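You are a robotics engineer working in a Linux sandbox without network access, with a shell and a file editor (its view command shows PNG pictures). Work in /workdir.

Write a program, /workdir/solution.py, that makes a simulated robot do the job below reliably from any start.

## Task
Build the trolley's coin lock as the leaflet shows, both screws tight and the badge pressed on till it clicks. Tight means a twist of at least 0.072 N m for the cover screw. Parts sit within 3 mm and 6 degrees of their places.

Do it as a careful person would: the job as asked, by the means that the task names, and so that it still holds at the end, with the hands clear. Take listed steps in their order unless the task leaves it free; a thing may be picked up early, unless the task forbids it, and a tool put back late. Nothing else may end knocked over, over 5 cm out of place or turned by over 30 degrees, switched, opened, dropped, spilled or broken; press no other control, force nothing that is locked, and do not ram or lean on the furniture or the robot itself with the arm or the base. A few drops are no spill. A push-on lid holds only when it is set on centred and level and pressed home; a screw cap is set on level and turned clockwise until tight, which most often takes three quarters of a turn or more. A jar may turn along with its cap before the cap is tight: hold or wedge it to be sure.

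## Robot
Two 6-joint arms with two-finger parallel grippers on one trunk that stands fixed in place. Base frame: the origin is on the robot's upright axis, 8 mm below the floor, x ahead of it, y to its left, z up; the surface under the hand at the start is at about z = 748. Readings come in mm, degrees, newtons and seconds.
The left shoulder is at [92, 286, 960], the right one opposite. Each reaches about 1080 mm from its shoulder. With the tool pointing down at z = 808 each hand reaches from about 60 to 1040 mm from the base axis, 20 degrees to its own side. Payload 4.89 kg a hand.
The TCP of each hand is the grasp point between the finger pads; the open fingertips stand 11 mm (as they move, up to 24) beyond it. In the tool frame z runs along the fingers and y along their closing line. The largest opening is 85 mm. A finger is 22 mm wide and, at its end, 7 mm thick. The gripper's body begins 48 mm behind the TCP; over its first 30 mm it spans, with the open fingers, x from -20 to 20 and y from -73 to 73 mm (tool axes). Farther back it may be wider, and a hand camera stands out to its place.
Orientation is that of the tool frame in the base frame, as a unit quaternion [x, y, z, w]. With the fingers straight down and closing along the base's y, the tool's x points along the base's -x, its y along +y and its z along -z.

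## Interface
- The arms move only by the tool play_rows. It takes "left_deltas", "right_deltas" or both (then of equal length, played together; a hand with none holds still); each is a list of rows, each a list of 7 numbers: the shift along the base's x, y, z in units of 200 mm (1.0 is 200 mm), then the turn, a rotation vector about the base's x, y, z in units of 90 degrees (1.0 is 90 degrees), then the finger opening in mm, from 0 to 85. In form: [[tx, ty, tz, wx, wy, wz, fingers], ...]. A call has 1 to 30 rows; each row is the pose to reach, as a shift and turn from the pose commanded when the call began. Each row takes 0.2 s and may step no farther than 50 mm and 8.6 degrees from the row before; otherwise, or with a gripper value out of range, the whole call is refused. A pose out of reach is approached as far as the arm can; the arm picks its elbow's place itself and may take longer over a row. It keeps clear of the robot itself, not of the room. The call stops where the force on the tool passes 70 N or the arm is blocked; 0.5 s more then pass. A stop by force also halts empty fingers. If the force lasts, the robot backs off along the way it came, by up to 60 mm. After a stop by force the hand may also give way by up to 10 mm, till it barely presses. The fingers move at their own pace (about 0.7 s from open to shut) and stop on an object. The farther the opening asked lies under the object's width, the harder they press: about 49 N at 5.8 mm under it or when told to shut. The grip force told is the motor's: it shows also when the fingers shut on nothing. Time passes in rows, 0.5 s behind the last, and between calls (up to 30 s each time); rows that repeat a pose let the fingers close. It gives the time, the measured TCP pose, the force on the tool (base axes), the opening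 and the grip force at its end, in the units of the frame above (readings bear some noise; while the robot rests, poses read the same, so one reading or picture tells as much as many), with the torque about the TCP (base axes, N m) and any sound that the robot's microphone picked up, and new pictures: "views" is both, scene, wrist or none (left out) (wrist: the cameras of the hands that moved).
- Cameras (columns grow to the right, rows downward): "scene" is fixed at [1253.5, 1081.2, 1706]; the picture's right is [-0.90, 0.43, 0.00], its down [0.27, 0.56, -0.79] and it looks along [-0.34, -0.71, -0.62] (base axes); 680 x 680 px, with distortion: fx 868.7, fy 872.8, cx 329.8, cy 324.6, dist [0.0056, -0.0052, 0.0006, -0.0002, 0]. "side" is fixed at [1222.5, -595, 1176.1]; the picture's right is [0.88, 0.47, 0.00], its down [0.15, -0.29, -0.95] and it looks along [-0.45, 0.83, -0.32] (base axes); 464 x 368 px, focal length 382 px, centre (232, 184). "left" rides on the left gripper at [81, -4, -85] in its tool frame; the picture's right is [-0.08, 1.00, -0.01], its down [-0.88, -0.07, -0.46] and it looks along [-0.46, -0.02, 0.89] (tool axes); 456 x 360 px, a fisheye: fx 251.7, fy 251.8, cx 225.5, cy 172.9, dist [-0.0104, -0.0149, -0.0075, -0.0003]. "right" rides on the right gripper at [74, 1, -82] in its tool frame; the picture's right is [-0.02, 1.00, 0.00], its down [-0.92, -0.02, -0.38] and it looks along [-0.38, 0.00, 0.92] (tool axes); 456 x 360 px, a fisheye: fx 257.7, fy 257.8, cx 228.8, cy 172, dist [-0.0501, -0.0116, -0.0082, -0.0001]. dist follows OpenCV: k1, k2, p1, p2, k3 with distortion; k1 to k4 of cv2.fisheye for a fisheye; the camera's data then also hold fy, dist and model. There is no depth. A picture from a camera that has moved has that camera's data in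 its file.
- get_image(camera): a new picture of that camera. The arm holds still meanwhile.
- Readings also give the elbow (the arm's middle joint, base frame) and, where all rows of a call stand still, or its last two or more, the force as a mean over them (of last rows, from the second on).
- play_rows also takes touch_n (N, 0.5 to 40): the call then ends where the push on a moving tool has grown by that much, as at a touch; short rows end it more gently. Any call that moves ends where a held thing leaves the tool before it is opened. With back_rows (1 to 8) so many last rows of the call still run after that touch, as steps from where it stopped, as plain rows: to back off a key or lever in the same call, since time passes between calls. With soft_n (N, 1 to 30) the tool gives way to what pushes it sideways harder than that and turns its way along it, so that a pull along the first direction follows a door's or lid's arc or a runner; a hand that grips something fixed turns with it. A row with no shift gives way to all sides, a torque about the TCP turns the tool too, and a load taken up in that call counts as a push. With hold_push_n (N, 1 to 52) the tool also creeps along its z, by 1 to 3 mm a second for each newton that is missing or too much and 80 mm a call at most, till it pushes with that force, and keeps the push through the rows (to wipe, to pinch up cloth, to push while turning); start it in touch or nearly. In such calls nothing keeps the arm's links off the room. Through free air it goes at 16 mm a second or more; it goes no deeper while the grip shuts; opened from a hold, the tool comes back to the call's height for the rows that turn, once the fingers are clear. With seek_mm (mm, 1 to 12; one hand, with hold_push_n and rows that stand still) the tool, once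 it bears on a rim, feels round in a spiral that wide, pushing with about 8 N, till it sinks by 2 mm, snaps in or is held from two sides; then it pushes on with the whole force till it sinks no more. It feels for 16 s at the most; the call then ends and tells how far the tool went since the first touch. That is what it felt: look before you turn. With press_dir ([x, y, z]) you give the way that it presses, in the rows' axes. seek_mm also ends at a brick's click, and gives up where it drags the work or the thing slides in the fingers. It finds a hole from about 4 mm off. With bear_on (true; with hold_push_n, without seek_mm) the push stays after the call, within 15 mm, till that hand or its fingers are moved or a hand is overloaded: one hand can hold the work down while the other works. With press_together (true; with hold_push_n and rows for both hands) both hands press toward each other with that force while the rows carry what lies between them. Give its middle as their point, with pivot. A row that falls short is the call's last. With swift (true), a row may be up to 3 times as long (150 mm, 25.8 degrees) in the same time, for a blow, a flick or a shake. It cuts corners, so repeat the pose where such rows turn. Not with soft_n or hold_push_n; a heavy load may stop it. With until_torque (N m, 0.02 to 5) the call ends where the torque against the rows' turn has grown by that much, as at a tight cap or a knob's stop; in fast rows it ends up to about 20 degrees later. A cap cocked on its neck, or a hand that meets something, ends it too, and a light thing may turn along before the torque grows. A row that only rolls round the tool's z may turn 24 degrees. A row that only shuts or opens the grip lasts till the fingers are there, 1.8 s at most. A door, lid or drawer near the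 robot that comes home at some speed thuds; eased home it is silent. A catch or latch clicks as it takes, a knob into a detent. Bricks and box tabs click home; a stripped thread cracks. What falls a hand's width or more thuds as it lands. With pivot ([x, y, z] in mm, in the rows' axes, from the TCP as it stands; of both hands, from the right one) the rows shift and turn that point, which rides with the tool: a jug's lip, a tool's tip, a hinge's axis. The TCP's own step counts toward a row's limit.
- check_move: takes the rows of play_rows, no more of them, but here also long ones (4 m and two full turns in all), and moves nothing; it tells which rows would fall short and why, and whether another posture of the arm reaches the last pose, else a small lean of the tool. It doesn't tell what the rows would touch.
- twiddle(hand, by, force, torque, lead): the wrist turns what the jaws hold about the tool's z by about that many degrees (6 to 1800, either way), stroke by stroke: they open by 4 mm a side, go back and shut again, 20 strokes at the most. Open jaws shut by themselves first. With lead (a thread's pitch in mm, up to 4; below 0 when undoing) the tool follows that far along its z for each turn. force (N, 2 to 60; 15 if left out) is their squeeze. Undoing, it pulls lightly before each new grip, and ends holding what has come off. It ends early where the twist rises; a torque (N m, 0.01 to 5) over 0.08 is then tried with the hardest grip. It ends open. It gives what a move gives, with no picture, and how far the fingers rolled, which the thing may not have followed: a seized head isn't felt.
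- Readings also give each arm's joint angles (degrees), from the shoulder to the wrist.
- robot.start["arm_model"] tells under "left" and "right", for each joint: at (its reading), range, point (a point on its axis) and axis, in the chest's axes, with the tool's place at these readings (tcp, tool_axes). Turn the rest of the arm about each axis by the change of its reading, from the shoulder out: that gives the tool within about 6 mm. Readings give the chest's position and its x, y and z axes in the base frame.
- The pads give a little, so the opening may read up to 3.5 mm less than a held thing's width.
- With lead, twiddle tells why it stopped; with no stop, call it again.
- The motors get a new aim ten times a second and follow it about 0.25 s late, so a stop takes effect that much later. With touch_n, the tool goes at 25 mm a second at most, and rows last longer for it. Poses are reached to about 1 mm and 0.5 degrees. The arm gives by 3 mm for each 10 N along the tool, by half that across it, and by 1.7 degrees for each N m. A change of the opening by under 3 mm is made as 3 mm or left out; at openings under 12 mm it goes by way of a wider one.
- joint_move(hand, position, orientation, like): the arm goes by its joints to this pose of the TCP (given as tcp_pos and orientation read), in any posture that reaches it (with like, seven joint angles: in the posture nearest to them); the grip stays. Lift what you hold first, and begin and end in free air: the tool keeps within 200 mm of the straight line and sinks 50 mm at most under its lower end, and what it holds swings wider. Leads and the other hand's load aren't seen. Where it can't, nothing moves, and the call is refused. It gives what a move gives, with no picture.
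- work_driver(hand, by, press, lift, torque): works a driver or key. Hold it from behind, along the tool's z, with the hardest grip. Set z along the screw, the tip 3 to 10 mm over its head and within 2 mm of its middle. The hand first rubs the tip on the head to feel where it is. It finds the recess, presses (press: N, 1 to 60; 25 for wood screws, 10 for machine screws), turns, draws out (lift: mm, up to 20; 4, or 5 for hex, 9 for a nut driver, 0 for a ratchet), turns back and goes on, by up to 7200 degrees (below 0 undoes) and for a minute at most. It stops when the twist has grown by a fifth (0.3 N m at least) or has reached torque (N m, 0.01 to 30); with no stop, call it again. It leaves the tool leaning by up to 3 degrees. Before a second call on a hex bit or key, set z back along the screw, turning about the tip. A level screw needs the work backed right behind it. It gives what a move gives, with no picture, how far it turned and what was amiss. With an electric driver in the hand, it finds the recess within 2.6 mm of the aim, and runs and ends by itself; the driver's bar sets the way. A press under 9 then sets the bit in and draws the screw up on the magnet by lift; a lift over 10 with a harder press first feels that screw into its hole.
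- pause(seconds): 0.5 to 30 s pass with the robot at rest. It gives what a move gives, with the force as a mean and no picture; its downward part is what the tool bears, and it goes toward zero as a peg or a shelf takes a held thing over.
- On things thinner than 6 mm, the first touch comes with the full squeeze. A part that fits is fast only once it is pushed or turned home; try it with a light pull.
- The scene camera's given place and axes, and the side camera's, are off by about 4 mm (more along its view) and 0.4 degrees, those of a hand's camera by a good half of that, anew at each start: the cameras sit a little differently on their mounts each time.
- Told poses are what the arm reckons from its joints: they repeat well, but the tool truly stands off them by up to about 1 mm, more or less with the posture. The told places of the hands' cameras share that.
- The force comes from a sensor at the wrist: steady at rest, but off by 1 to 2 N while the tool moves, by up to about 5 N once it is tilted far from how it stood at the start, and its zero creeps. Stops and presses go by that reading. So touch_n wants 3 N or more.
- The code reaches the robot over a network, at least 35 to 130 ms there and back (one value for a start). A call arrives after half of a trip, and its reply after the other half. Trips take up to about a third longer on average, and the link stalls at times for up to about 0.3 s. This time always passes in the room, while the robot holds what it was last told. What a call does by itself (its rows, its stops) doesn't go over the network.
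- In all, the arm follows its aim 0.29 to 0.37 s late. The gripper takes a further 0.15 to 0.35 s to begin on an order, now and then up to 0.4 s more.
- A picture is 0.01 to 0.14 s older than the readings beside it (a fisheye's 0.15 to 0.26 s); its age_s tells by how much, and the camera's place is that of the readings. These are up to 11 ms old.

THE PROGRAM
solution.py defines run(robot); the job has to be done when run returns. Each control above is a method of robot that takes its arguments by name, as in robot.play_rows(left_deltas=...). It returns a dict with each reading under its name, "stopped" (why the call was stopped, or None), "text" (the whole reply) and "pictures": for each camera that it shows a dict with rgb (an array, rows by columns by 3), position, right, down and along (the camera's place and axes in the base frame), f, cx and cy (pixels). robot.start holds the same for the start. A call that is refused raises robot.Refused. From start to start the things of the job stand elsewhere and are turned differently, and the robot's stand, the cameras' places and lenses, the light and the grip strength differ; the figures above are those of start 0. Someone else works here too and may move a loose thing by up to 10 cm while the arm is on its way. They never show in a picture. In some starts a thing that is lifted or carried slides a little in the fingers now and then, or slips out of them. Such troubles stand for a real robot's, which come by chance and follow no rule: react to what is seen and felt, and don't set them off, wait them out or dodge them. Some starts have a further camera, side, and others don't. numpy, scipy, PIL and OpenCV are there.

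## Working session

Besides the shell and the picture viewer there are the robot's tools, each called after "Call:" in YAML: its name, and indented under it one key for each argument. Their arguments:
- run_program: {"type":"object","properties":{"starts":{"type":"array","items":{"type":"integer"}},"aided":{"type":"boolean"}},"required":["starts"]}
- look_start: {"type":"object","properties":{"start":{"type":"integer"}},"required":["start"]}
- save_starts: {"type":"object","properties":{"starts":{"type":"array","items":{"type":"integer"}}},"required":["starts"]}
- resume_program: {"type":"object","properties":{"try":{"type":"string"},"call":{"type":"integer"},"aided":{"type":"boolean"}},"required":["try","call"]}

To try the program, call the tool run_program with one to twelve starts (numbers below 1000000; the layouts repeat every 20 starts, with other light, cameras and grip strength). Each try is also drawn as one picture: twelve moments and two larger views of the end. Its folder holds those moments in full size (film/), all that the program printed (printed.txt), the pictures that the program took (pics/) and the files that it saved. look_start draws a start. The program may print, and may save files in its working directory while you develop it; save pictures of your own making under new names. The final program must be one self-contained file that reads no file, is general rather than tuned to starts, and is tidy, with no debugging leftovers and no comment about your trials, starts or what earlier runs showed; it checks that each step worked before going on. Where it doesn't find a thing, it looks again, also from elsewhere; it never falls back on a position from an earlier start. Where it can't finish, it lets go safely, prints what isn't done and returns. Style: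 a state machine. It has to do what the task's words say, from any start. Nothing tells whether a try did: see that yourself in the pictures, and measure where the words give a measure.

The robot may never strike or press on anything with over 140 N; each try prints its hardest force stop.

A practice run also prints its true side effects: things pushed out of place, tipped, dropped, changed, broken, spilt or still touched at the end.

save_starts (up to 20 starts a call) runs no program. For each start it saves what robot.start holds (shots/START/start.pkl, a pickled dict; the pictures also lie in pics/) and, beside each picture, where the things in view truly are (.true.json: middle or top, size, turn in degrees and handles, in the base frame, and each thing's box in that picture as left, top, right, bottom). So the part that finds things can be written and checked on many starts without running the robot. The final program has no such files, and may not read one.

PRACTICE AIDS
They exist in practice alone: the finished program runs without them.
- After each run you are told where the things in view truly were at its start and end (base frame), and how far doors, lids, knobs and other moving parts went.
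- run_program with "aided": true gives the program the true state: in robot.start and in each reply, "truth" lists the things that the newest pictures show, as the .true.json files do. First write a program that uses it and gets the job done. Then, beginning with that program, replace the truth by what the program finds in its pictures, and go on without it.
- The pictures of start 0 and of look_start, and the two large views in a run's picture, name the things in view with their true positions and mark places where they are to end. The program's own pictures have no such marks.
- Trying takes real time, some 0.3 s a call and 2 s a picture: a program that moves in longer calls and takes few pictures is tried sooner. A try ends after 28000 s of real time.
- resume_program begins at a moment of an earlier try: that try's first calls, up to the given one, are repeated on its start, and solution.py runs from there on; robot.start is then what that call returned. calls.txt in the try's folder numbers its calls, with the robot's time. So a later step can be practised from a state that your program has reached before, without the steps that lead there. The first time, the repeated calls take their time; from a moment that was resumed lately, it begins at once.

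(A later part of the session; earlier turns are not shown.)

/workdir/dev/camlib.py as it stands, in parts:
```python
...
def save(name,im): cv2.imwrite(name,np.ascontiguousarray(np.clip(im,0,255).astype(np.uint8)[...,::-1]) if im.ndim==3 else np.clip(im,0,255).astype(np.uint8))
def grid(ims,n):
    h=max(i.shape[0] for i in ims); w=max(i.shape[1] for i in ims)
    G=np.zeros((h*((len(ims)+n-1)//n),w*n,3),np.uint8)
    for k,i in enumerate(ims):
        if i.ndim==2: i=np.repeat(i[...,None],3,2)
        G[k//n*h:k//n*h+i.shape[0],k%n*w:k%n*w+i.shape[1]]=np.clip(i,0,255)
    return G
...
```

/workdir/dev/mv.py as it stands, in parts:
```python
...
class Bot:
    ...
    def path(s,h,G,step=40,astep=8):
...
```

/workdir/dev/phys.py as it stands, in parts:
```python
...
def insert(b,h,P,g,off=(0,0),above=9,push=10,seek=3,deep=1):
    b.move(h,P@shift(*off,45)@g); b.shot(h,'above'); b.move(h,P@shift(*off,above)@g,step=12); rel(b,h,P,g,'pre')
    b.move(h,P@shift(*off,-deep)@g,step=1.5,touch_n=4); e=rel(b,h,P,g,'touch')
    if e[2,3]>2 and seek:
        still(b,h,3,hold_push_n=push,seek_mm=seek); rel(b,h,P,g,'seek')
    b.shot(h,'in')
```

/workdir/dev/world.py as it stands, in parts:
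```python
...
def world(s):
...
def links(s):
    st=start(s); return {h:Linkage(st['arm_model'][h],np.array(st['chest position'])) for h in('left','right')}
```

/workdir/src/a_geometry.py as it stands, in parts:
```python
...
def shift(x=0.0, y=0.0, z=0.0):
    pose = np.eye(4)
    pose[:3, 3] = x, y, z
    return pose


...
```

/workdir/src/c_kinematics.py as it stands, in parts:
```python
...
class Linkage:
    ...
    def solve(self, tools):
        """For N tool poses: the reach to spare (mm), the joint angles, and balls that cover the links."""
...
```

Call:
run_program:
  starts: [41]
  aided: true

```text
start 41: the program ran to its end; ended at 180 s after 97 calls; force stops 0; side effects: none; picture: runs/012_start41/film.png
truly, at the start (base frame, mm): coin drawer middle [894.0, 43.0, 742.0], turned 69.0 degrees; locking slide middle [816.0, 45.0, 742.0], turned -47.0 degrees; chain anchor middle [1014.0, -37.0, 742.0], turned 74.0 degrees; pawl buffer middle [840.0, 408.0, 746.0], turned 102.0 degrees; pawl middle [937.0, -61.0, 740.0], turned -80.0 degrees; pawl buffer middle [830.0, 452.0, 746.0], turned 102.0 degrees; pawl middle [824.0, -67.0, 740.0], turned 94.0 degrees; guide plate middle [780.0, -149.0, 740.0], turned 124.0 degrees; lock cover middle [618.0, 386.0, 749.0], turned 104.0 degrees; cover screw middle [858.0, 320.0, 755.0], turned 102.0 degrees; cover screw middle [849.0, 364.0, 755.0], turned 102.0 degrees; coin badge middle [941.0, 494.0, 740.0], turned 131.0 degrees; electric cross screwdriver middle [670.0, 492.0, 894.0], turned 102.0 degrees; way bar (green end pushed in: it drives in; red: o middle [674.0, 493.0, 843.0], slid to 5.0 (shut -5.0, open 5.0); cross screwdriver middle [650.0, 575.0, 836.0], turned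 102.0 degrees; electric cross screwdriver shaft middle [669.0, 492.0, 790.0], turned to 0.0 degrees (shut 0.0, open 360.0)
truly, at the end (base frame, mm): coin drawer middle [894.0, 43.0, 742.0], turned 69.0 degrees; locking slide middle [816.0, 45.0, 742.0], turned -47.0 degrees; chain anchor middle [1014.0, -37.0, 742.0], turned 74.0 degrees; pawl buffer middle [840.0, 408.0, 746.0], turned 102.0 degrees; pawl middle [937.0, -61.0, 740.0], turned -80.0 degrees; pawl buffer middle [830.0, 452.0, 746.0], turned 102.0 degrees; pawl middle [824.0, -67.0, 740.0], turned 94.0 degrees; guide plate middle [780.0, -149.0, 740.0], turned 124.0 degrees; lock cover middle [618.0, 386.0, 749.0], turned 104.0 degrees; cover screw middle [858.0, 320.0, 755.0], turned 102.0 degrees; cover screw middle [849.0, 364.0, 755.0], turned 102.0 degrees; coin badge middle [941.0, 494.0, 740.0], turned 131.0 degrees; electric cross screwdriver middle [670.0, 492.0, 894.0], turned 102.0 degrees; cross screwdriver middle [650.0, 575.0, 836.0], turned 102.0 degrees; way bar (green end pushed in: it drives in; red: o middle [674.0, 493.0, 843.0], slid to 5.0 (shut -5.0, open 5.0); electric cross screwdriver shaft middle [669.0, 492.0, 790.0], turned to 0.0 degrees (shut 0.0, open 360.0)
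truly, parts that move: way bar (green end pushed in: it drives in; red: o slides from -5 (shut) to 5 (open) mm: 5 at the start, 5 to 5 on the way, 5 at the end; electric cross screwdriver shaft turns from 0 (shut) to 360 (open) degrees: 0 at the start, 0 to 0 on the way, 0 at the end
route coin badge 3 1.9
```

```bash
cd /workdir && cat > tmp/t.py <<'E'
import sys; sys.path.insert(0,'dev')
from world import *
L=pickle.load(open('runs/012_start41/log.pkl','rb')); print([(i,l['tag'][:7]) for i,l in enumerate(L)])
save('tmp/a.png',grid([cv2.resize(L[i]['pic']['rgb'],(380,300),interpolation=cv2.INTER_AREA) for i in (3,4,5,6,7,8,10,11,12,13,14,15)],3))
E
python tmp/t.py
```

```text
[(0, ''), (1, ''), (2, 'survey'), (3, 'survey'), (4, 'survey'), (5, 'survey'), (6, 'survey'), (7, 'survey'), (8, 'survey'), (9, 'survey'), (10, 'survey'), (11, 'survey'), (12, 'survey'), (13, 'survey'), (14, 'survey'), (15, 'survey'), (16, 'survey'), (17, 'housing'), (18, 'housing'), (19, 'housing'), (20, 'housing'), (21, 'housing'), (22, 'housing'), (23, 'touch'), (24, 'driver'), (25, 'strip'), (26, 'strip'), (27, 'coin dr'), (28, 'coin dr'), (29, 'locking'), (30, 'locking'), (31, 'lock co'), (32, 'lock co'), (33, 'coin ba'), (34, 'coin ba'), (35, 'chain a'), (36, 'chain a'), (37, 'pawl'), (38, 'pawl'), (39, 'pawl'), (40, 'pawl'), (41, 'guide p'), (42, 'guide p')]
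```

View /workdir/tmp/a.png

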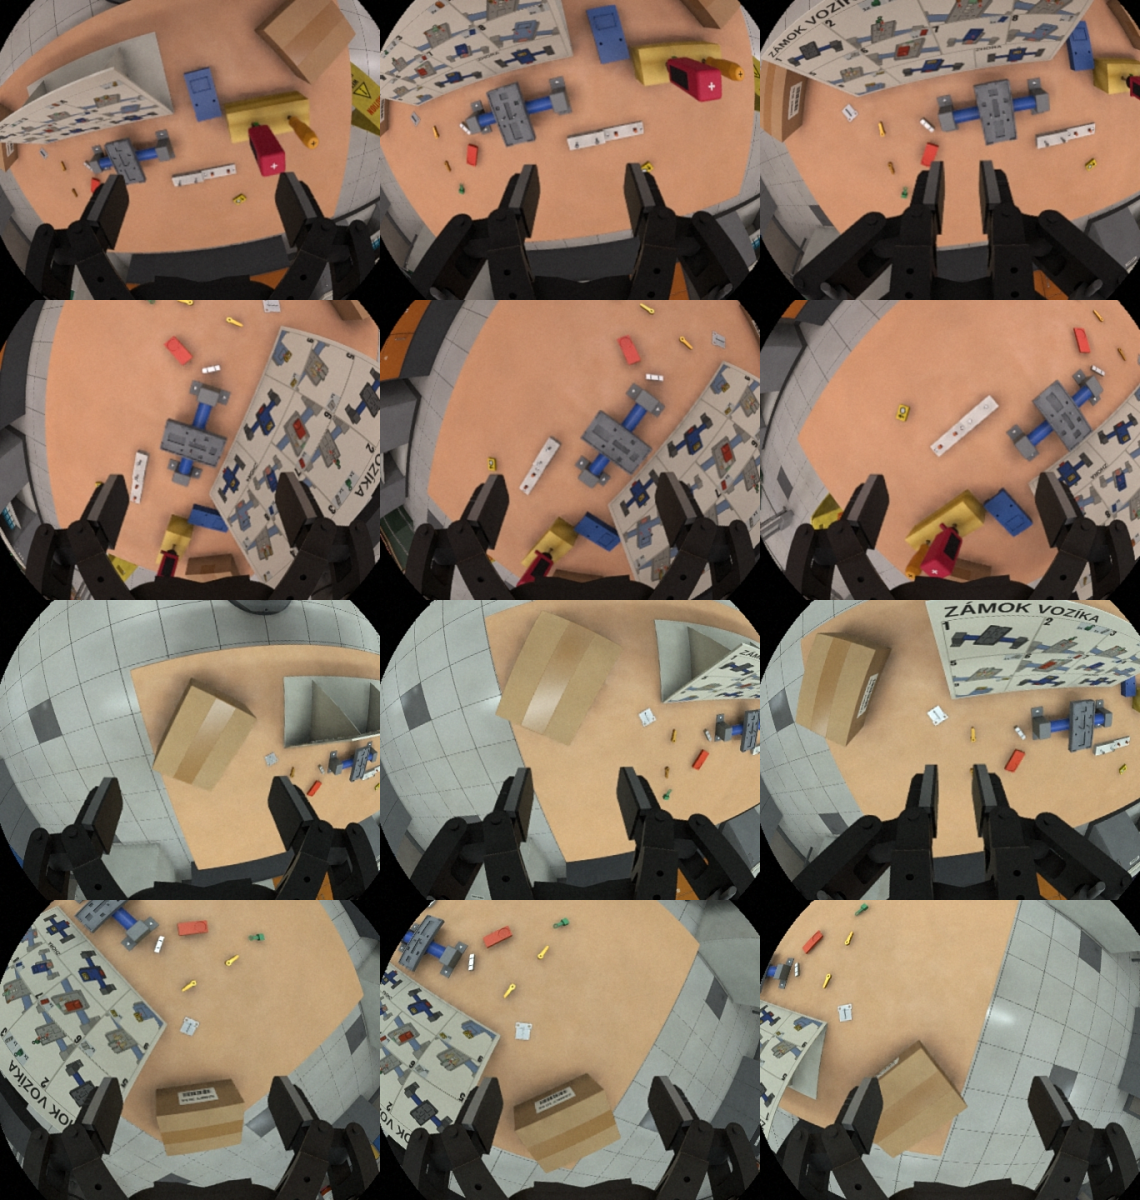

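Call:
run_program:
  starts: [40,42,43,44,45,46,47,48,49,50]
  aided: true

```text
start 40: the program ran to its end; ended at 179 s after 95 calls; force stops 0; side effects: none; picture: runs/013_start40/film.png
truly, at the start (base frame, mm): coin drawer middle [959.0, 123.0, 755.0], turned 57.0 degrees; locking slide middle [974.0, 72.0, 755.0], turned 84.0 degrees; chain anchor middle [937.0, -58.0, 755.0], turned 61.0 degrees; pawl buffer middle [827.0, 401.0, 759.0], turned 100.0 degrees; pawl middle [882.0, 110.0, 753.0], turned 105.0 degrees; pawl buffer middle [819.0, 445.0, 759.0], turned 100.0 degrees; pawl middle [724.0, 0.0, 753.0], turned 93.0 degrees; guide plate middle [834.0, -32.0, 753.0], turned 130.0 degrees; lock cover middle [695.0, 397.0, 762.0], turned 112.0 degrees; cover screw middle [844.0, 313.0, 767.0], turned 100.0 degrees; cover screw middle [835.0, 357.0, 767.0], turned 100.0 degrees; coin badge middle [912.0, 429.0, 753.0], turned 130.0 degrees; electric cross screwdriver middle [659.0, 490.0, 907.0], turned 100.0 degrees; leaflet middle [561.0, -4.0, 886.0], turned 105.0 degrees; way bar (green end pushed in: it drives in; red: o middle [664.0, 490.0, 856.0], slid to 5.0 (shut -5.0, open 5.0); cross screwdriver middle [642.0, 573.0, 849.0], turned 100.0 degrees
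truly, at the end (base frame, mm): coin drawer middle [959.0, 123.0, 755.0], turned 57.0 degrees; locking slide middle [974.0, 72.0, 755.0], turned 84.0 degrees; chain anchor middle [937.0, -58.0, 755.0], turned 61.0 degrees; pawl buffer middle [827.0, 401.0, 759.0], turned 100.0 degrees; pawl middle [882.0, 110.0, 753.0], turned 105.0 degrees; pawl buffer middle [819.0, 445.0, 759.0], turned 100.0 degrees; pawl middle [724.0, 0.0, 753.0], turned 93.0 degrees; guide plate middle [834.0, -32.0, 753.0], turned 130.0 degrees; lock cover middle [695.0, 397.0, 762.0], turned 112.0 degrees; cover screw middle [844.0, 313.0, 767.0], turned 100.0 degrees; cover screw middle [835.0, 357.0, 767.0], turned 100.0 degrees; coin badge middle [912.0, 429.0, 753.0], turned 130.0 degrees; electric cross screwdriver middle [659.0, 490.0, 907.0], turned 100.0 degrees; cross screwdriver middle [642.0, 573.0, 849.0], turned 100.0 degrees; way bar (green end pushed in: it drives in; red: o middle [664.0, 490.0, 856.0], slid to 5.0 (shut -5.0, open 5.0); stock carton middle [585.0, -382.0, 803.0], turned 100.0 degrees
truly, parts that move: way bar (green end pushed in: it drives in; red: o slides from -5 (shut) to 5 (open) mm: 5 at the start, 5 to 5 on the way, 5 at the end; electric cross screwdriver shaft turns from 0 (shut) to 360 (open) degrees: 0 at the start, 0 to 0 on the way, 0 at the end

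start 42: the program ran to its end; ended at 173 s after 95 calls; force stops 0; side effects: none; picture: runs/013_start42/film.png
truly, at the start (base frame, mm): coin drawer middle [884.0, 201.0, 739.0], turned 73.0 degrees; locking slide middle [801.0, -5.0, 739.0], turned -63.0 degrees; chain anchor middle [889.0, -154.0, 739.0], turned 115.0 degrees; pawl buffer middle [799.0, 437.0, 743.0], turned 104.0 degrees; pawl middle [843.0, 100.0, 737.0], turned 122.0 degrees; pawl buffer middle [788.0, 481.0, 743.0], turned 104.0 degrees; pawl middle [728.0, 54.0, 737.0], turned 81.0 degrees; guide plate middle [893.0, -37.0, 737.0], turned 137.0 degrees; lock cover middle [669.0, 400.0, 745.0], turned 114.0 degrees; cover screw middle [820.0, 350.0, 751.0], turned 104.0 degrees; cover screw middle [810.0, 393.0, 751.0], turned 104.0 degrees; coin badge middle [843.0, 515.0, 737.0], turned 69.0 degrees; electric cross screwdriver middle [627.0, 516.0, 891.0], turned 104.0 degrees; leaflet middle [527.0, 96.0, 869.0], turned 97.0 degrees; way bar (green end pushed in: it drives in; red: o middle [631.0, 517.0, 840.0], slid to 5.0 (shut -5.0, open 5.0); cross screwdriver middle [604.0, 598.0, 833.0], turned 104.0 degrees
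truly, at the end (base frame, mm): coin drawer middle [884.0, 201.0, 739.0], turned 73.0 degrees; locking slide middle [801.0, -5.0, 739.0], turned -63.0 degrees; chain anchor middle [889.0, -154.0, 739.0], turned 115.0 degrees; pawl buffer middle [799.0, 437.0, 743.0], turned 104.0 degrees; pawl middle [843.0, 100.0, 737.0], turned 122.0 degrees; pawl buffer middle [788.0, 481.0, 743.0], turned 104.0 degrees; pawl middle [728.0, 54.0, 737.0], turned 81.0 degrees; guide plate middle [893.0, -37.0, 737.0], turned 137.0 degrees; lock cover middle [669.0, 400.0, 745.0], turned 114.0 degrees; cover screw middle [820.0, 350.0, 751.0], turned 104.0 degrees; cover screw middle [810.0, 393.0, 751.0], turned 104.0 degrees; coin badge middle [843.0, 515.0, 737.0], turned 69.0 degrees; electric cross screwdriver middle [627.0, 516.0, 891.0], turned 104.0 degrees; way bar (green end pushed in: it drives in; red: o middle [631.0, 517.0, 840.0], slid to 5.0 (shut -5.0, open 5.0); cross screwdriver middle [604.0, 598.0, 833.0], turned 104.0 degrees; electric cross screwdriver shaft middle [626.0, 516.0, 787.0], turned to 0.0 degrees (shut 0.0, open 360.0)
truly, parts that move: way bar (green end pushed in: it drives in; red: o slides from -5 (shut) to 5 (open) mm: 5 at the start, 5 to 5 on the way, 5 at the end; electric cross screwdriver shaft turns from 0 (shut) to 360 (open) degrees: 0 at the start, 0 to 0 on the way, 0 at the end

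start 43: the program ran to its end; ended at 185 s after 97 calls; force stops 0; side effects: none; picture: runs/013_start43/film.png
truly, at the start (base frame, mm): coin drawer middle [1004.0, -12.0, 755.0], turned 117.0 degrees; locking slide middle [895.0, -157.0, 755.0], turned 60.0 degrees; chain anchor middle [988.0, -202.0, 755.0], turned 72.0 degrees; pawl buffer middle [892.0, 238.0, 758.0], turned 91.0 degrees; pawl middle [790.0, -108.0, 752.0], turned 105.0 degrees; pawl buffer middle [891.0, 283.0, 758.0], turned 91.0 degrees; pawl middle [861.0, -215.0, 752.0], turned 72.0 degrees; guide plate middle [799.0, -317.0, 752.0], turned 74.0 degrees; lock cover middle [649.0, 248.0, 761.0], turned 96.0 degrees; cover screw middle [894.0, 148.0, 767.0], turned 91.0 degrees; cover screw middle [893.0, 193.0, 767.0], turned 91.0 degrees; coin badge middle [976.0, 346.0, 753.0], turned 70.0 degrees; electric cross screwdriver middle [741.0, 352.0, 906.0], turned 91.0 degrees; cross screwdriver middle [737.0, 437.0, 848.0], turned 91.0 degrees; way bar (green end pushed in: it drives in; red: o middle [746.0, 353.0, 856.0], slid to 5.0 (shut -5.0, open 5.0); electric cross screwdriver shaft middle [740.0, 352.0, 802.0], turned to 0.0 degrees (shut 0.0, open 360.0)
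truly, at the end (base frame, mm): coin drawer middle [1004.0, -12.0, 755.0], turned 117.0 degrees; locking slide middle [895.0, -157.0, 755.0], turned 60.0 degrees; chain anchor middle [988.0, -202.0, 755.0], turned 72.0 degrees; pawl buffer middle [892.0, 238.0, 758.0], turned 91.0 degrees; pawl middle [790.0, -108.0, 752.0], turned 105.0 degrees; pawl buffer middle [891.0, 283.0, 758.0], turned 91.0 degrees; pawl middle [861.0, -215.0, 752.0], turned 72.0 degrees; guide plate middle [799.0, -317.0, 752.0], turned 74.0 degrees; lock cover middle [649.0, 248.0, 761.0], turned 96.0 degrees; cover screw middle [894.0, 148.0, 767.0], turned 91.0 degrees; cover screw middle [893.0, 193.0, 767.0], turned 91.0 degrees; coin badge middle [976.0, 346.0, 753.0], turned 70.0 degrees; stock carton middle [556.0, -428.0, 801.0], turned 37.0 degrees; electric cross screwdriver middle [741.0, 352.0, 906.0], turned 91.0 degrees; stock carton middle [550.0, 486.0, 786.0], turned 116.0 degrees; cross screwdriver middle [737.0, 437.0, 848.0], turned 91.0 degrees
truly, parts that move: way bar (green end pushed in: it drives in; red: o slides from -5 (shut) to 5 (open) mm: 5 at the start, 5 to 5 on the way, 5 at the end; electric cross screwdriver shaft turns from 0 (shut) to 360 (open) degrees: 0 at the start, 0 to 0 on the way, 0 at the end
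route lock cover 4 2.9

start 44: the program ran to its end; ended at 180 s after 96 calls; force stops 0; side effects: none; picture: runs/013_start44/film.png
truly, at the start (base frame, mm): coin drawer middle [767.0, -278.0, 743.0], turned 69.0 degrees; locking slide middle [825.0, -218.0, 743.0], turned 89.0 degrees; chain anchor middle [866.0, -395.0, 743.0], turned 113.0 degrees; pawl buffer middle [922.0, 145.0, 747.0], turned 84.0 degrees; pawl middle [770.0, -235.0, 741.0], turned 71.0 degrees; pawl buffer middle [927.0, 190.0, 747.0], turned 84.0 degrees; pawl middle [890.0, -172.0, 741.0], turned 114.0 degrees; guide plate middle [862.0, -300.0, 741.0], turned 130.0 degrees; lock cover middle [747.0, 190.0, 749.0], turned 51.0 degrees; cover screw middle [912.0, 56.0, 755.0], turned 84.0 degrees; cover screw middle [917.0, 100.0, 755.0], turned 84.0 degrees; coin badge middle [1022.0, 233.0, 741.0], turned 85.0 degrees; electric cross screwdriver middle [787.0, 278.0, 895.0], turned 84.0 degrees; way bar (green end pushed in: it drives in; red: o middle [792.0, 278.0, 844.0], slid to 5.0 (shut -5.0, open 5.0); leaflet middle [584.0, -163.0, 862.0], turned 85.0 degrees; stock carton middle [500.0, -533.0, 791.0], turned 82.0 degrees
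truly, at the end (base frame, mm): coin drawer middle [767.0, -278.0, 743.0], turned 69.0 degrees; locking slide middle [825.0, -218.0, 743.0], turned 89.0 degrees; chain anchor middle [866.0, -395.0, 743.0], turned 113.0 degrees; pawl buffer middle [922.0, 145.0, 747.0], turned 84.0 degrees; pawl middle [770.0, -235.0, 741.0], turned 71.0 degrees; pawl buffer middle [927.0, 190.0, 747.0], turned 84.0 degrees; pawl middle [890.0, -172.0, 741.0], turned 114.0 degrees; guide plate middle [862.0, -300.0, 741.0], turned 130.0 degrees; lock cover middle [747.0, 190.0, 749.0], turned 51.0 degrees; cover screw middle [912.0, 56.0, 755.0], turned 84.0 degrees; cover screw middle [917.0, 100.0, 755.0], turned 84.0 degrees; coin badge middle [1022.0, 233.0, 741.0], turned 85.0 degrees; stock carton middle [500.0, -533.0, 791.0], turned 82.0 degrees; stock carton middle [582.0, 483.0, 779.0], turned 99.0 degrees; electric cross screwdriver middle [787.0, 278.0, 895.0], turned 84.0 degrees; cross screwdriver middle [794.0, 363.0, 837.0], turned 84.0 degrees
truly, parts that move: way bar (green end pushed in: it drives in; red: o slides from -5 (shut) to 5 (open) mm: 5 at the start, 5 to 5 on the way, 5 at the end; electric cross screwdriver shaft turns from 0 (shut) to 360 (open) degrees: 0 at the start, 0 to 0 on the way, 0 at the end
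route coin badge 3 4.1

start 45: the program ran to its end; ended at 170 s after 95 calls; force stops 0; side effects: none; picture: runs/013_start45/film.png
truly, at the start (base frame, mm): coin drawer middle [871.0, -27.0, 752.0], turned 51.0 degrees; locking slide middle [662.0, -147.0, 752.0], turned -112.0 degrees; chain anchor middle [827.0, 471.0, 752.0], turned -156.0 degrees; pawl buffer middle [834.0, 369.0, 756.0], turned 99.0 degrees; pawl middle [796.0, -17.0, 750.0], turned 56.0 degrees; pawl buffer middle [827.0, 414.0, 756.0], turned 99.0 degrees; pawl middle [850.0, 59.0, 750.0], turned -71.0 degrees; guide plate middle [912.0, -224.0, 750.0], turned 79.0 degrees; lock cover middle [718.0, 354.0, 759.0], turned 102.0 degrees; cover screw middle [848.0, 281.0, 765.0], turned 99.0 degrees; cover screw middle [841.0, 325.0, 765.0], turned 99.0 degrees; coin badge middle [771.0, -88.0, 750.0], turned -174.0 degrees; electric cross screwdriver middle [668.0, 461.0, 904.0], turned 99.0 degrees; way bar (green end pushed in: it drives in; red: o middle [672.0, 462.0, 853.0], slid to 5.0 (shut -5.0, open 5.0); cross screwdriver middle [652.0, 545.0, 846.0], turned 99.0 degrees; electric cross screwdriver shaft middle [667.0, 461.0, 800.0], turned to 0.0 degrees (shut 0.0, open 360.0)
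truly, at the end (base frame, mm): coin drawer middle [871.0, -27.0, 752.0], turned 51.0 degrees; locking slide middle [662.0, -147.0, 752.0], turned -112.0 degrees; chain anchor middle [827.0, 471.0, 752.0], turned -156.0 degrees; pawl buffer middle [834.0, 369.0, 756.0], turned 99.0 degrees; pawl middle [796.0, -17.0, 750.0], turned 56.0 degrees; pawl buffer middle [827.0, 414.0, 756.0], turned 99.0 degrees; pawl middle [850.0, 59.0, 750.0], turned -71.0 degrees; guide plate middle [912.0, -224.0, 750.0], turned 79.0 degrees; lock cover middle [718.0, 354.0, 759.0], turned 102.0 degrees; cover screw middle [848.0, 281.0, 765.0], turned 99.0 degrees; cover screw middle [841.0, 325.0, 765.0], turned 99.0 degrees; coin badge middle [771.0, -88.0, 750.0], turned -174.0 degrees; electric cross screwdriver middle [668.0, 461.0, 904.0], turned 99.0 degrees; cross screwdriver middle [652.0, 545.0, 846.0], turned 99.0 degrees; way bar (green end pushed in: it drives in; red: o middle [672.0, 462.0, 853.0], slid to 5.0 (shut -5.0, open 5.0); stock carton middle [623.0, -366.0, 802.0], turned 146.0 degrees
truly, parts that move: way bar (green end pushed in: it drives in; red: o slides from -5 (shut) to 5 (open) mm: 5 at the start, 5 to 5 on the way, 5 at the end; electric cross screwdriver shaft turns from 0 (shut) to 360 (open) degrees: 0 at the start, 0 to 0 on the way, 0 at the end

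start 46: the program ran to its end; ended at 178 s after 97 calls; force stops 0; side effects: none; picture: runs/013_start46/film.png
truly, at the start (base frame, mm): coin drawer middle [976.0, -20.0, 752.0], turned 100.0 degrees; locking slide middle [988.0, -81.0, 752.0], turned 95.0 degrees; chain anchor middle [889.0, -151.0, 752.0], turned 101.0 degrees; pawl buffer middle [883.0, 292.0, 755.0], turned 93.0 degrees; pawl middle [792.0, -95.0, 749.0], turned 114.0 degrees; pawl buffer middle [881.0, 337.0, 755.0], turned 93.0 degrees; pawl middle [886.0, -192.0, 749.0], turned 89.0 degrees; guide plate middle [818.0, -187.0, 749.0], turned 115.0 degrees; lock cover middle [642.0, 224.0, 758.0], turned 114.0 degrees; cover screw middle [889.0, 202.0, 764.0], turned 93.0 degrees; cover screw middle [886.0, 247.0, 764.0], turned 93.0 degrees; coin badge middle [870.0, 390.0, 750.0], turned 74.0 degrees; leaflet middle [598.0, -66.0, 873.0], turned 106.0 degrees; electric cross screwdriver middle [728.0, 401.0, 903.0], turned 93.0 degrees; way bar (green end pushed in: it drives in; red: o middle [733.0, 401.0, 853.0], slid to 5.0 (shut -5.0, open 5.0); stock carton middle [567.0, -445.0, 798.0], turned 84.0 degrees
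truly, at the end (base frame, mm): coin drawer middle [893.0, 0.0, 752.0], turned 106.0 degrees; locking slide middle [988.0, -81.0, 752.0], turned 95.0 degrees; chain anchor middle [889.0, -151.0, 752.0], turned 101.0 degrees; pawl buffer middle [883.0, 292.0, 755.0], turned 93.0 degrees; pawl middle [792.0, -95.0, 749.0], turned 114.0 degrees; pawl buffer middle [881.0, 337.0, 755.0], turned 93.0 degrees; pawl middle [886.0, -192.0, 749.0], turned 89.0 degrees; guide plate middle [818.0, -187.0, 749.0], turned 115.0 degrees; lock cover middle [642.0, 224.0, 758.0], turned 114.0 degrees; cover screw middle [889.0, 202.0, 764.0], turned 93.0 degrees; cover screw middle [886.0, 247.0, 764.0], turned 93.0 degrees; coin badge middle [870.0, 390.0, 750.0], turned 74.0 degrees; electric cross screwdriver middle [728.0, 401.0, 903.0], turned 93.0 degrees; stock carton middle [567.0, -445.0, 798.0], turned 84.0 degrees; cross screwdriver middle [721.0, 486.0, 845.0], turned 93.0 degrees; stock carton middle [490.0, 555.0, 786.0], turned 98.0 degrees
truly, parts that move: way bar (green end pushed in: it drives in; red: o slides from -5 (shut) to 5 (open) mm: 5 at the start, 5 to 5 on the way, 5 at the end; electric cross screwdriver shaft turns from 0 (shut) to 360 (open) degrees: 0 at the start, 0 to 0 on the way, 0 at the end

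start 47: the program ran to its end; ended at 182 s after 97 calls; force stops 0; side effects: none; picture: runs/013_start47/film.png
truly, at the start (base frame, mm): coin drawer middle [726.0, -245.0, 738.0], turned 89.0 degrees; locking slide middle [799.0, -302.0, 738.0], turned 92.0 degrees; chain anchor middle [950.0, -333.0, 738.0], turned 67.0 degrees; pawl buffer middle [896.0, 143.0, 741.0], turned 85.0 degrees; pawl middle [817.0, -180.0, 736.0], turned 98.0 degrees; pawl buffer middle [899.0, 188.0, 741.0], turned 85.0 degrees; pawl middle [748.0, -191.0, 736.0], turned 109.0 degrees; guide plate middle [753.0, -377.0, 735.0], turned 75.0 degrees; lock cover middle [731.0, 169.0, 744.0], turned 77.0 degrees; cover screw middle [888.0, 53.0, 750.0], turned 85.0 degrees; cover screw middle [892.0, 98.0, 750.0], turned 85.0 degrees; coin badge middle [1021.0, 196.0, 736.0], turned 95.0 degrees; leaflet middle [521.0, -91.0, 866.0], turned 85.0 degrees; electric cross screwdriver middle [757.0, 272.0, 889.0], turned 85.0 degrees; way bar (green end pushed in: it drives in; red: o middle [761.0, 272.0, 839.0], slid to 5.0 (shut -5.0, open 5.0); cross screwdriver middle [761.0, 357.0, 831.0], turned 85.0 degrees
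truly, at the end (base frame, mm): coin drawer middle [726.0, -245.0, 738.0], turned 89.0 degrees; locking slide middle [799.0, -302.0, 738.0], turned 92.0 degrees; chain anchor middle [950.0, -333.0, 738.0], turned 67.0 degrees; pawl buffer middle [896.0, 143.0, 741.0], turned 85.0 degrees; pawl middle [817.0, -180.0, 736.0], turned 98.0 degrees; pawl buffer middle [899.0, 188.0, 741.0], turned 85.0 degrees; pawl middle [748.0, -191.0, 736.0], turned 109.0 degrees; guide plate middle [753.0, -377.0, 735.0], turned 75.0 degrees; lock cover middle [731.0, 169.0, 744.0], turned 77.0 degrees; cover screw middle [888.0, 53.0, 750.0], turned 85.0 degrees; cover screw middle [892.0, 98.0, 750.0], turned 85.0 degrees; coin badge middle [1021.0, 196.0, 736.0], turned 95.0 degrees; stock carton middle [448.0, -551.0, 784.0], turned 90.0 degrees; stock carton middle [570.0, 484.0, 769.0], turned 60.0 degrees; electric cross screwdriver middle [757.0, 272.0, 889.0], turned 85.0 degrees; cross screwdriver middle [761.0, 357.0, 831.0], turned 85.0 degrees
truly, parts that move: way bar (green end pushed in: it drives in; red: o slides from -5 (shut) to 5 (open) mm: 5 at the start, 5 to 5 on the way, 5 at the end; electric cross screwdriver shaft turns from 0 (shut) to 360 (open) degrees: 0 at the start, 0 to 0 on the way, 0 at the end

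start 48: the program ran to its end; ended at 177 s after 95 calls; force stops 0; side effects: none; picture: runs/013_start48/film.png
truly, at the start (base frame, mm): coin drawer middle [824.0, 50.0, 755.0], turned 113.0 degrees; locking slide middle [853.0, 556.0, 755.0], turned 170.0 degrees; chain anchor middle [919.0, -63.0, 755.0], turned 129.0 degrees; pawl buffer middle [816.0, 422.0, 758.0], turned 85.0 degrees; pawl middle [741.0, 53.0, 753.0], turned 103.0 degrees; pawl buffer middle [805.0, 465.0, 758.0], turned 104.0 degrees; pawl middle [875.0, 116.0, 753.0], turned 73.0 degrees; guide plate middle [939.0, 16.0, 752.0], turned 83.0 degrees; lock cover middle [686.0, 370.0, 761.0], turned 105.0 degrees; cover screw middle [838.0, 334.0, 767.0], turned 104.0 degrees; cover screw middle [827.0, 378.0, 767.0], turned 104.0 degrees; coin badge middle [787.0, -36.0, 753.0], turned 28.0 degrees; electric cross screwdriver middle [643.0, 499.0, 906.0], turned 104.0 degrees; cross screwdriver middle [620.0, 581.0, 848.0], turned 104.0 degrees; way bar (green end pushed in: it drives in; red: o middle [647.0, 500.0, 856.0], slid to 5.0 (shut -5.0, open 5.0); electric cross screwdriver shaft middle [642.0, 499.0, 803.0], turned to 0.0 degrees (shut 0.0, open 360.0)
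truly, at the end (base frame, mm): coin drawer middle [824.0, 50.0, 755.0], turned 113.0 degrees; locking slide middle [853.0, 556.0, 755.0], turned 170.0 degrees; chain anchor middle [919.0, -63.0, 755.0], turned 129.0 degrees; pawl buffer middle [816.0, 422.0, 758.0], turned 85.0 degrees; pawl middle [741.0, 53.0, 753.0], turned 103.0 degrees; pawl buffer middle [805.0, 465.0, 758.0], turned 104.0 degrees; pawl middle [875.0, 116.0, 753.0], turned 73.0 degrees; guide plate middle [939.0, 16.0, 752.0], turned 83.0 degrees; lock cover middle [686.0, 370.0, 761.0], turned 105.0 degrees; cover screw middle [838.0, 334.0, 767.0], turned 104.0 degrees; cover screw middle [827.0, 378.0, 767.0], turned 104.0 degrees; coin badge middle [787.0, -36.0, 753.0], turned 28.0 degrees; electric cross screwdriver middle [643.0, 499.0, 906.0], turned 104.0 degrees; cross screwdriver middle [620.0, 581.0, 848.0], turned 104.0 degrees; way bar (green end pushed in: it drives in; red: o middle [647.0, 500.0, 856.0], slid to 5.0 (shut -5.0, open 5.0); electric cross screwdriver shaft middle [642.0, 499.0, 803.0], turned to 0.0 degrees (shut 0.0, open 360.0)
truly, parts that move: way bar (green end pushed in: it drives in; red: o slides from -5 (shut) to 5 (open) mm: 5 at the start, 5 to 5 on the way, 5 at the end; electric cross screwdriver shaft turns from 0 (shut) to 360 (open) degrees: 0 at the start, 0 to 0 on the way, 0 at the end

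start 49: the program ran to its end; ended at 180 s after 96 calls; force stops 0; side effects: none; picture: runs/013_start49/film.png
truly, at the start (base frame, mm): coin drawer middle [910.0, -215.0, 756.0], turned 78.0 degrees; locking slide middle [824.0, -133.0, 756.0], turned -54.0 degrees; chain anchor middle [836.0, -327.0, 756.0], turned 83.0 degrees; pawl buffer middle [891.0, 228.0, 759.0], turned 90.0 degrees; pawl middle [887.0, -279.0, 753.0], turned -62.0 degrees; pawl buffer middle [891.0, 273.0, 759.0], turned 90.0 degrees; pawl middle [705.0, -168.0, 753.0], turned 83.0 degrees; guide plate middle [975.0, 346.0, 753.0], turned 117.0 degrees; lock cover middle [744.0, 206.0, 762.0], turned 82.0 degrees; cover screw middle [892.0, 138.0, 768.0], turned 90.0 degrees; cover screw middle [892.0, 183.0, 768.0], turned 90.0 degrees; coin badge middle [793.0, -265.0, 754.0], turned -157.0 degrees; electric cross screwdriver middle [741.0, 345.0, 907.0], turned 90.0 degrees; way bar (green end pushed in: it drives in; red: o middle [746.0, 345.0, 857.0], slid to 5.0 (shut -5.0, open 5.0); cross screwdriver middle [738.0, 430.0, 849.0], turned 90.0 degrees; electric cross screwdriver shaft middle [741.0, 345.0, 803.0], turned to 0.0 degrees (shut 0.0, open 360.0)
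truly, at the end (base frame, mm): coin drawer middle [910.0, -215.0, 756.0], turned 78.0 degrees; locking slide middle [824.0, -133.0, 756.0], turned -54.0 degrees; chain anchor middle [836.0, -327.0, 756.0], turned 83.0 degrees; pawl buffer middle [891.0, 228.0, 759.0], turned 90.0 degrees; pawl middle [887.0, -279.0, 753.0], turned -62.0 degrees; pawl buffer middle [891.0, 273.0, 759.0], turned 90.0 degrees; pawl middle [705.0, -168.0, 753.0], turned 83.0 degrees; guide plate middle [975.0, 346.0, 753.0], turned 117.0 degrees; lock cover middle [744.0, 206.0, 762.0], turned 82.0 degrees; cover screw middle [892.0, 138.0, 768.0], turned 90.0 degrees; cover screw middle [892.0, 183.0, 768.0], turned 90.0 degrees; coin badge middle [793.0, -265.0, 754.0], turned -157.0 degrees; stock carton middle [560.0, -481.0, 807.0], turned 135.0 degrees; electric cross screwdriver middle [741.0, 345.0, 907.0], turned 90.0 degrees; cross screwdriver middle [738.0, 430.0, 849.0], turned 90.0 degrees; stock carton middle [550.0, 525.0, 785.0], turned 62.0 degrees
truly, parts that move: way bar (green end pushed in: it drives in; red: o slides from -5 (shut) to 5 (open) mm: 5 at the start, 5 to 5 on the way, 5 at the end; electric cross screwdriver shaft turns from 0 (shut) to 360 (open) degrees: 0 at the start, 0 to 0 on the way, 0 at the end

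start 50: the program ran to its end; ended at 183 s after 96 calls; force stops 0; side effects: none; picture: runs/013_start50/film.png
truly, at the start (base frame, mm): coin drawer middle [878.0, -229.0, 747.0], turned 61.0 degrees; locking slide middle [982.0, -228.0, 747.0], turned 51.0 degrees; chain anchor middle [808.0, -374.0, 747.0], turned 71.0 degrees; pawl buffer middle [903.0, 129.0, 750.0], turned 83.0 degrees; pawl middle [781.0, -239.0, 745.0], turned 89.0 degrees; pawl buffer middle [908.0, 173.0, 750.0], turned 83.0 degrees; pawl middle [784.0, -301.0, 745.0], turned 91.0 degrees; guide plate middle [953.0, 275.0, 744.0], turned 91.0 degrees; lock cover middle [687.0, 157.0, 753.0], turned 93.0 degrees; cover screw middle [892.0, 39.0, 759.0], turned 83.0 degrees; cover screw middle [897.0, 84.0, 759.0], turned 83.0 degrees; coin badge middle [724.0, -423.0, 745.0], turned 8.0 degrees; stock carton middle [488.0, -496.0, 794.0], turned 72.0 degrees; electric cross screwdriver middle [769.0, 263.0, 898.0], turned 83.0 degrees; leaflet middle [586.0, -102.0, 873.0], turned 86.0 degrees; way bar (green end pushed in: it drives in; red: o middle [773.0, 262.0, 848.0], slid to 5.0 (shut -5.0, open 5.0)
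truly, at the end (base frame, mm): coin drawer middle [878.0, -229.0, 747.0], turned 61.0 degrees; locking slide middle [982.0, -228.0, 747.0], turned 51.0 degrees; chain anchor middle [808.0, -374.0, 747.0], turned 71.0 degrees; pawl buffer middle [903.0, 129.0, 750.0], turned 83.0 degrees; pawl middle [781.0, -239.0, 745.0], turned 89.0 degrees; pawl buffer middle [908.0, 173.0, 750.0], turned 83.0 degrees; pawl middle [784.0, -301.0, 745.0], turned 91.0 degrees; guide plate middle [953.0, 275.0, 744.0], turned 91.0 degrees; lock cover middle [687.0, 157.0, 753.0], turned 93.0 degrees; cover screw middle [892.0, 39.0, 759.0], turned 83.0 degrees; cover screw middle [897.0, 84.0, 759.0], turned 83.0 degrees; coin badge middle [724.0, -423.0, 745.0], turned 8.0 degrees; stock carton middle [488.0, -496.0, 794.0], turned 72.0 degrees; stock carton middle [611.0, 476.0, 779.0], turned 91.0 degrees; electric cross screwdriver middle [769.0, 263.0, 898.0], turned 83.0 degrees; cross screwdriver middle [776.0, 347.0, 840.0], turned 83.0 degrees
truly, parts that move: way bar (green end pushed in: it drives in; red: o slides from -5 (shut) to 5 (open) mm: 5 at the start, 5 to 5 on the way, 5 at the end; electric cross screwdriver shaft turns from 0 (shut) to 360 (open) degrees: 0 at the start, 0 to 0 on the way, 0 at the end
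route lock cover 4 2.0
```

```bash
cd /workdir && cat > tmp/t.py <<'E'
import sys; sys.path.insert(0,'dev')
from world import *
for s in range(20):
    W=world(s); K=links(s); H=W['housing']; o=[]
    for h in K:
        sp=[K[h].solve(H@shift(17,y,33+4+178)@DOWN)[0][0] for y in(20,-20)]; d=K[h].solve(W['driver']@shift(0,0,6+178+72)@DOWN)[0][0]
        v=K[h].solve(H@shift(43,0,55)@DOWN)[0][0]
        o.append(f"{h} screws {sp[0]:.0f} {sp[1]:.0f} driver-out {d:.0f} drawer-seat {v:.0f}")
    print(s,W['z'],*o,sep=' | ')
E
python tmp/t.py
```

```text
0 | 748.0 | left screws 118 101 driver-out 251 drawer-seat 140 | right screws -74 -55 driver-out -205 drawer-seat -45
1 | 735.0 | left screws 111 93 driver-out 248 drawer-seat 129 | right screws -85 -67 driver-out -209 drawer-seat -60
2 | 732.0 | left screws 150 132 driver-out 260 drawer-seat 170 | right screws -77 -59 driver-out -205 drawer-seat -52
3 | 747.0 | left screws 39 21 driver-out 179 drawer-seat 54 | right screws -13 6 driver-out -147 drawer-seat 19
4 | 736.0 | left screws 2 -15 driver-out 131 drawer-seat 13 | right screws 24 44 driver-out -123 drawer-seat 57
5 | 745.0 | left screws 111 93 driver-out 247 drawer-seat 131 | right screws -56 -37 driver-out -186 drawer-seat -26
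6 | 744.0 | left screws 61 44 driver-out 195 drawer-seat 77 | right screws -37 -18 driver-out -174 drawer-seat -8
7 | 730.0 | left screws 19 1 driver-out 160 drawer-seat 29 | right screws 46 66 driver-out -96 drawer-seat 79
8 | 747.0 | left screws 123 104 driver-out 265 drawer-seat 144 | right screws -85 -68 driver-out -204 drawer-seat -58
9 | 748.0 | left screws 38 20 driver-out 178 drawer-seat 53 | right screws -8 13 driver-out -142 drawer-seat 27
10 | 739.0 | left screws 10 -8 driver-out 144 drawer-seat 22 | right screws 46 67 driver-out -101 drawer-seat 82
11 | 748.0 | left screws 84 66 driver-out 223 drawer-seat 103 | right screws -51 -32 driver-out -180 drawer-seat -21
12 | 738.0 | left screws 60 41 driver-out 202 drawer-seat 74 | right screws -38 -19 driver-out -167 drawer-seat -10
13 | 739.0 | left screws 39 22 driver-out 174 drawer-seat 53 | right screws 7 27 driver-out -135 drawer-seat 40
14 | 743.0 | left screws 103 85 driver-out 243 drawer-seat 122 | right screws -44 -25 driver-out -175 drawer-seat -14
15 | 747.0 | left screws -8 -17 driver-out 135 drawer-seat 13 | right screws 52 73 driver-out -93 drawer-seat 90
16 | 743.0 | left screws -8 -23 driver-out 122 drawer-seat 6 | right screws 39 60 driver-out -110 drawer-seat 75
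17 | 749.0 | left screws -8 -18 driver-out 133 drawer-seat 12 | right screws 27 47 driver-out -116 drawer-seat 63
18 | 732.0 | left screws 82 65 driver-out 218 drawer-seat 97 | right screws -27 -8 driver-out -164 drawer-seat 2
19 | 736.0 | left screws -12 -31 driver-out 142 drawer-seat -8 | right screws 7 24 driver-out -114 drawer-seat 36
```

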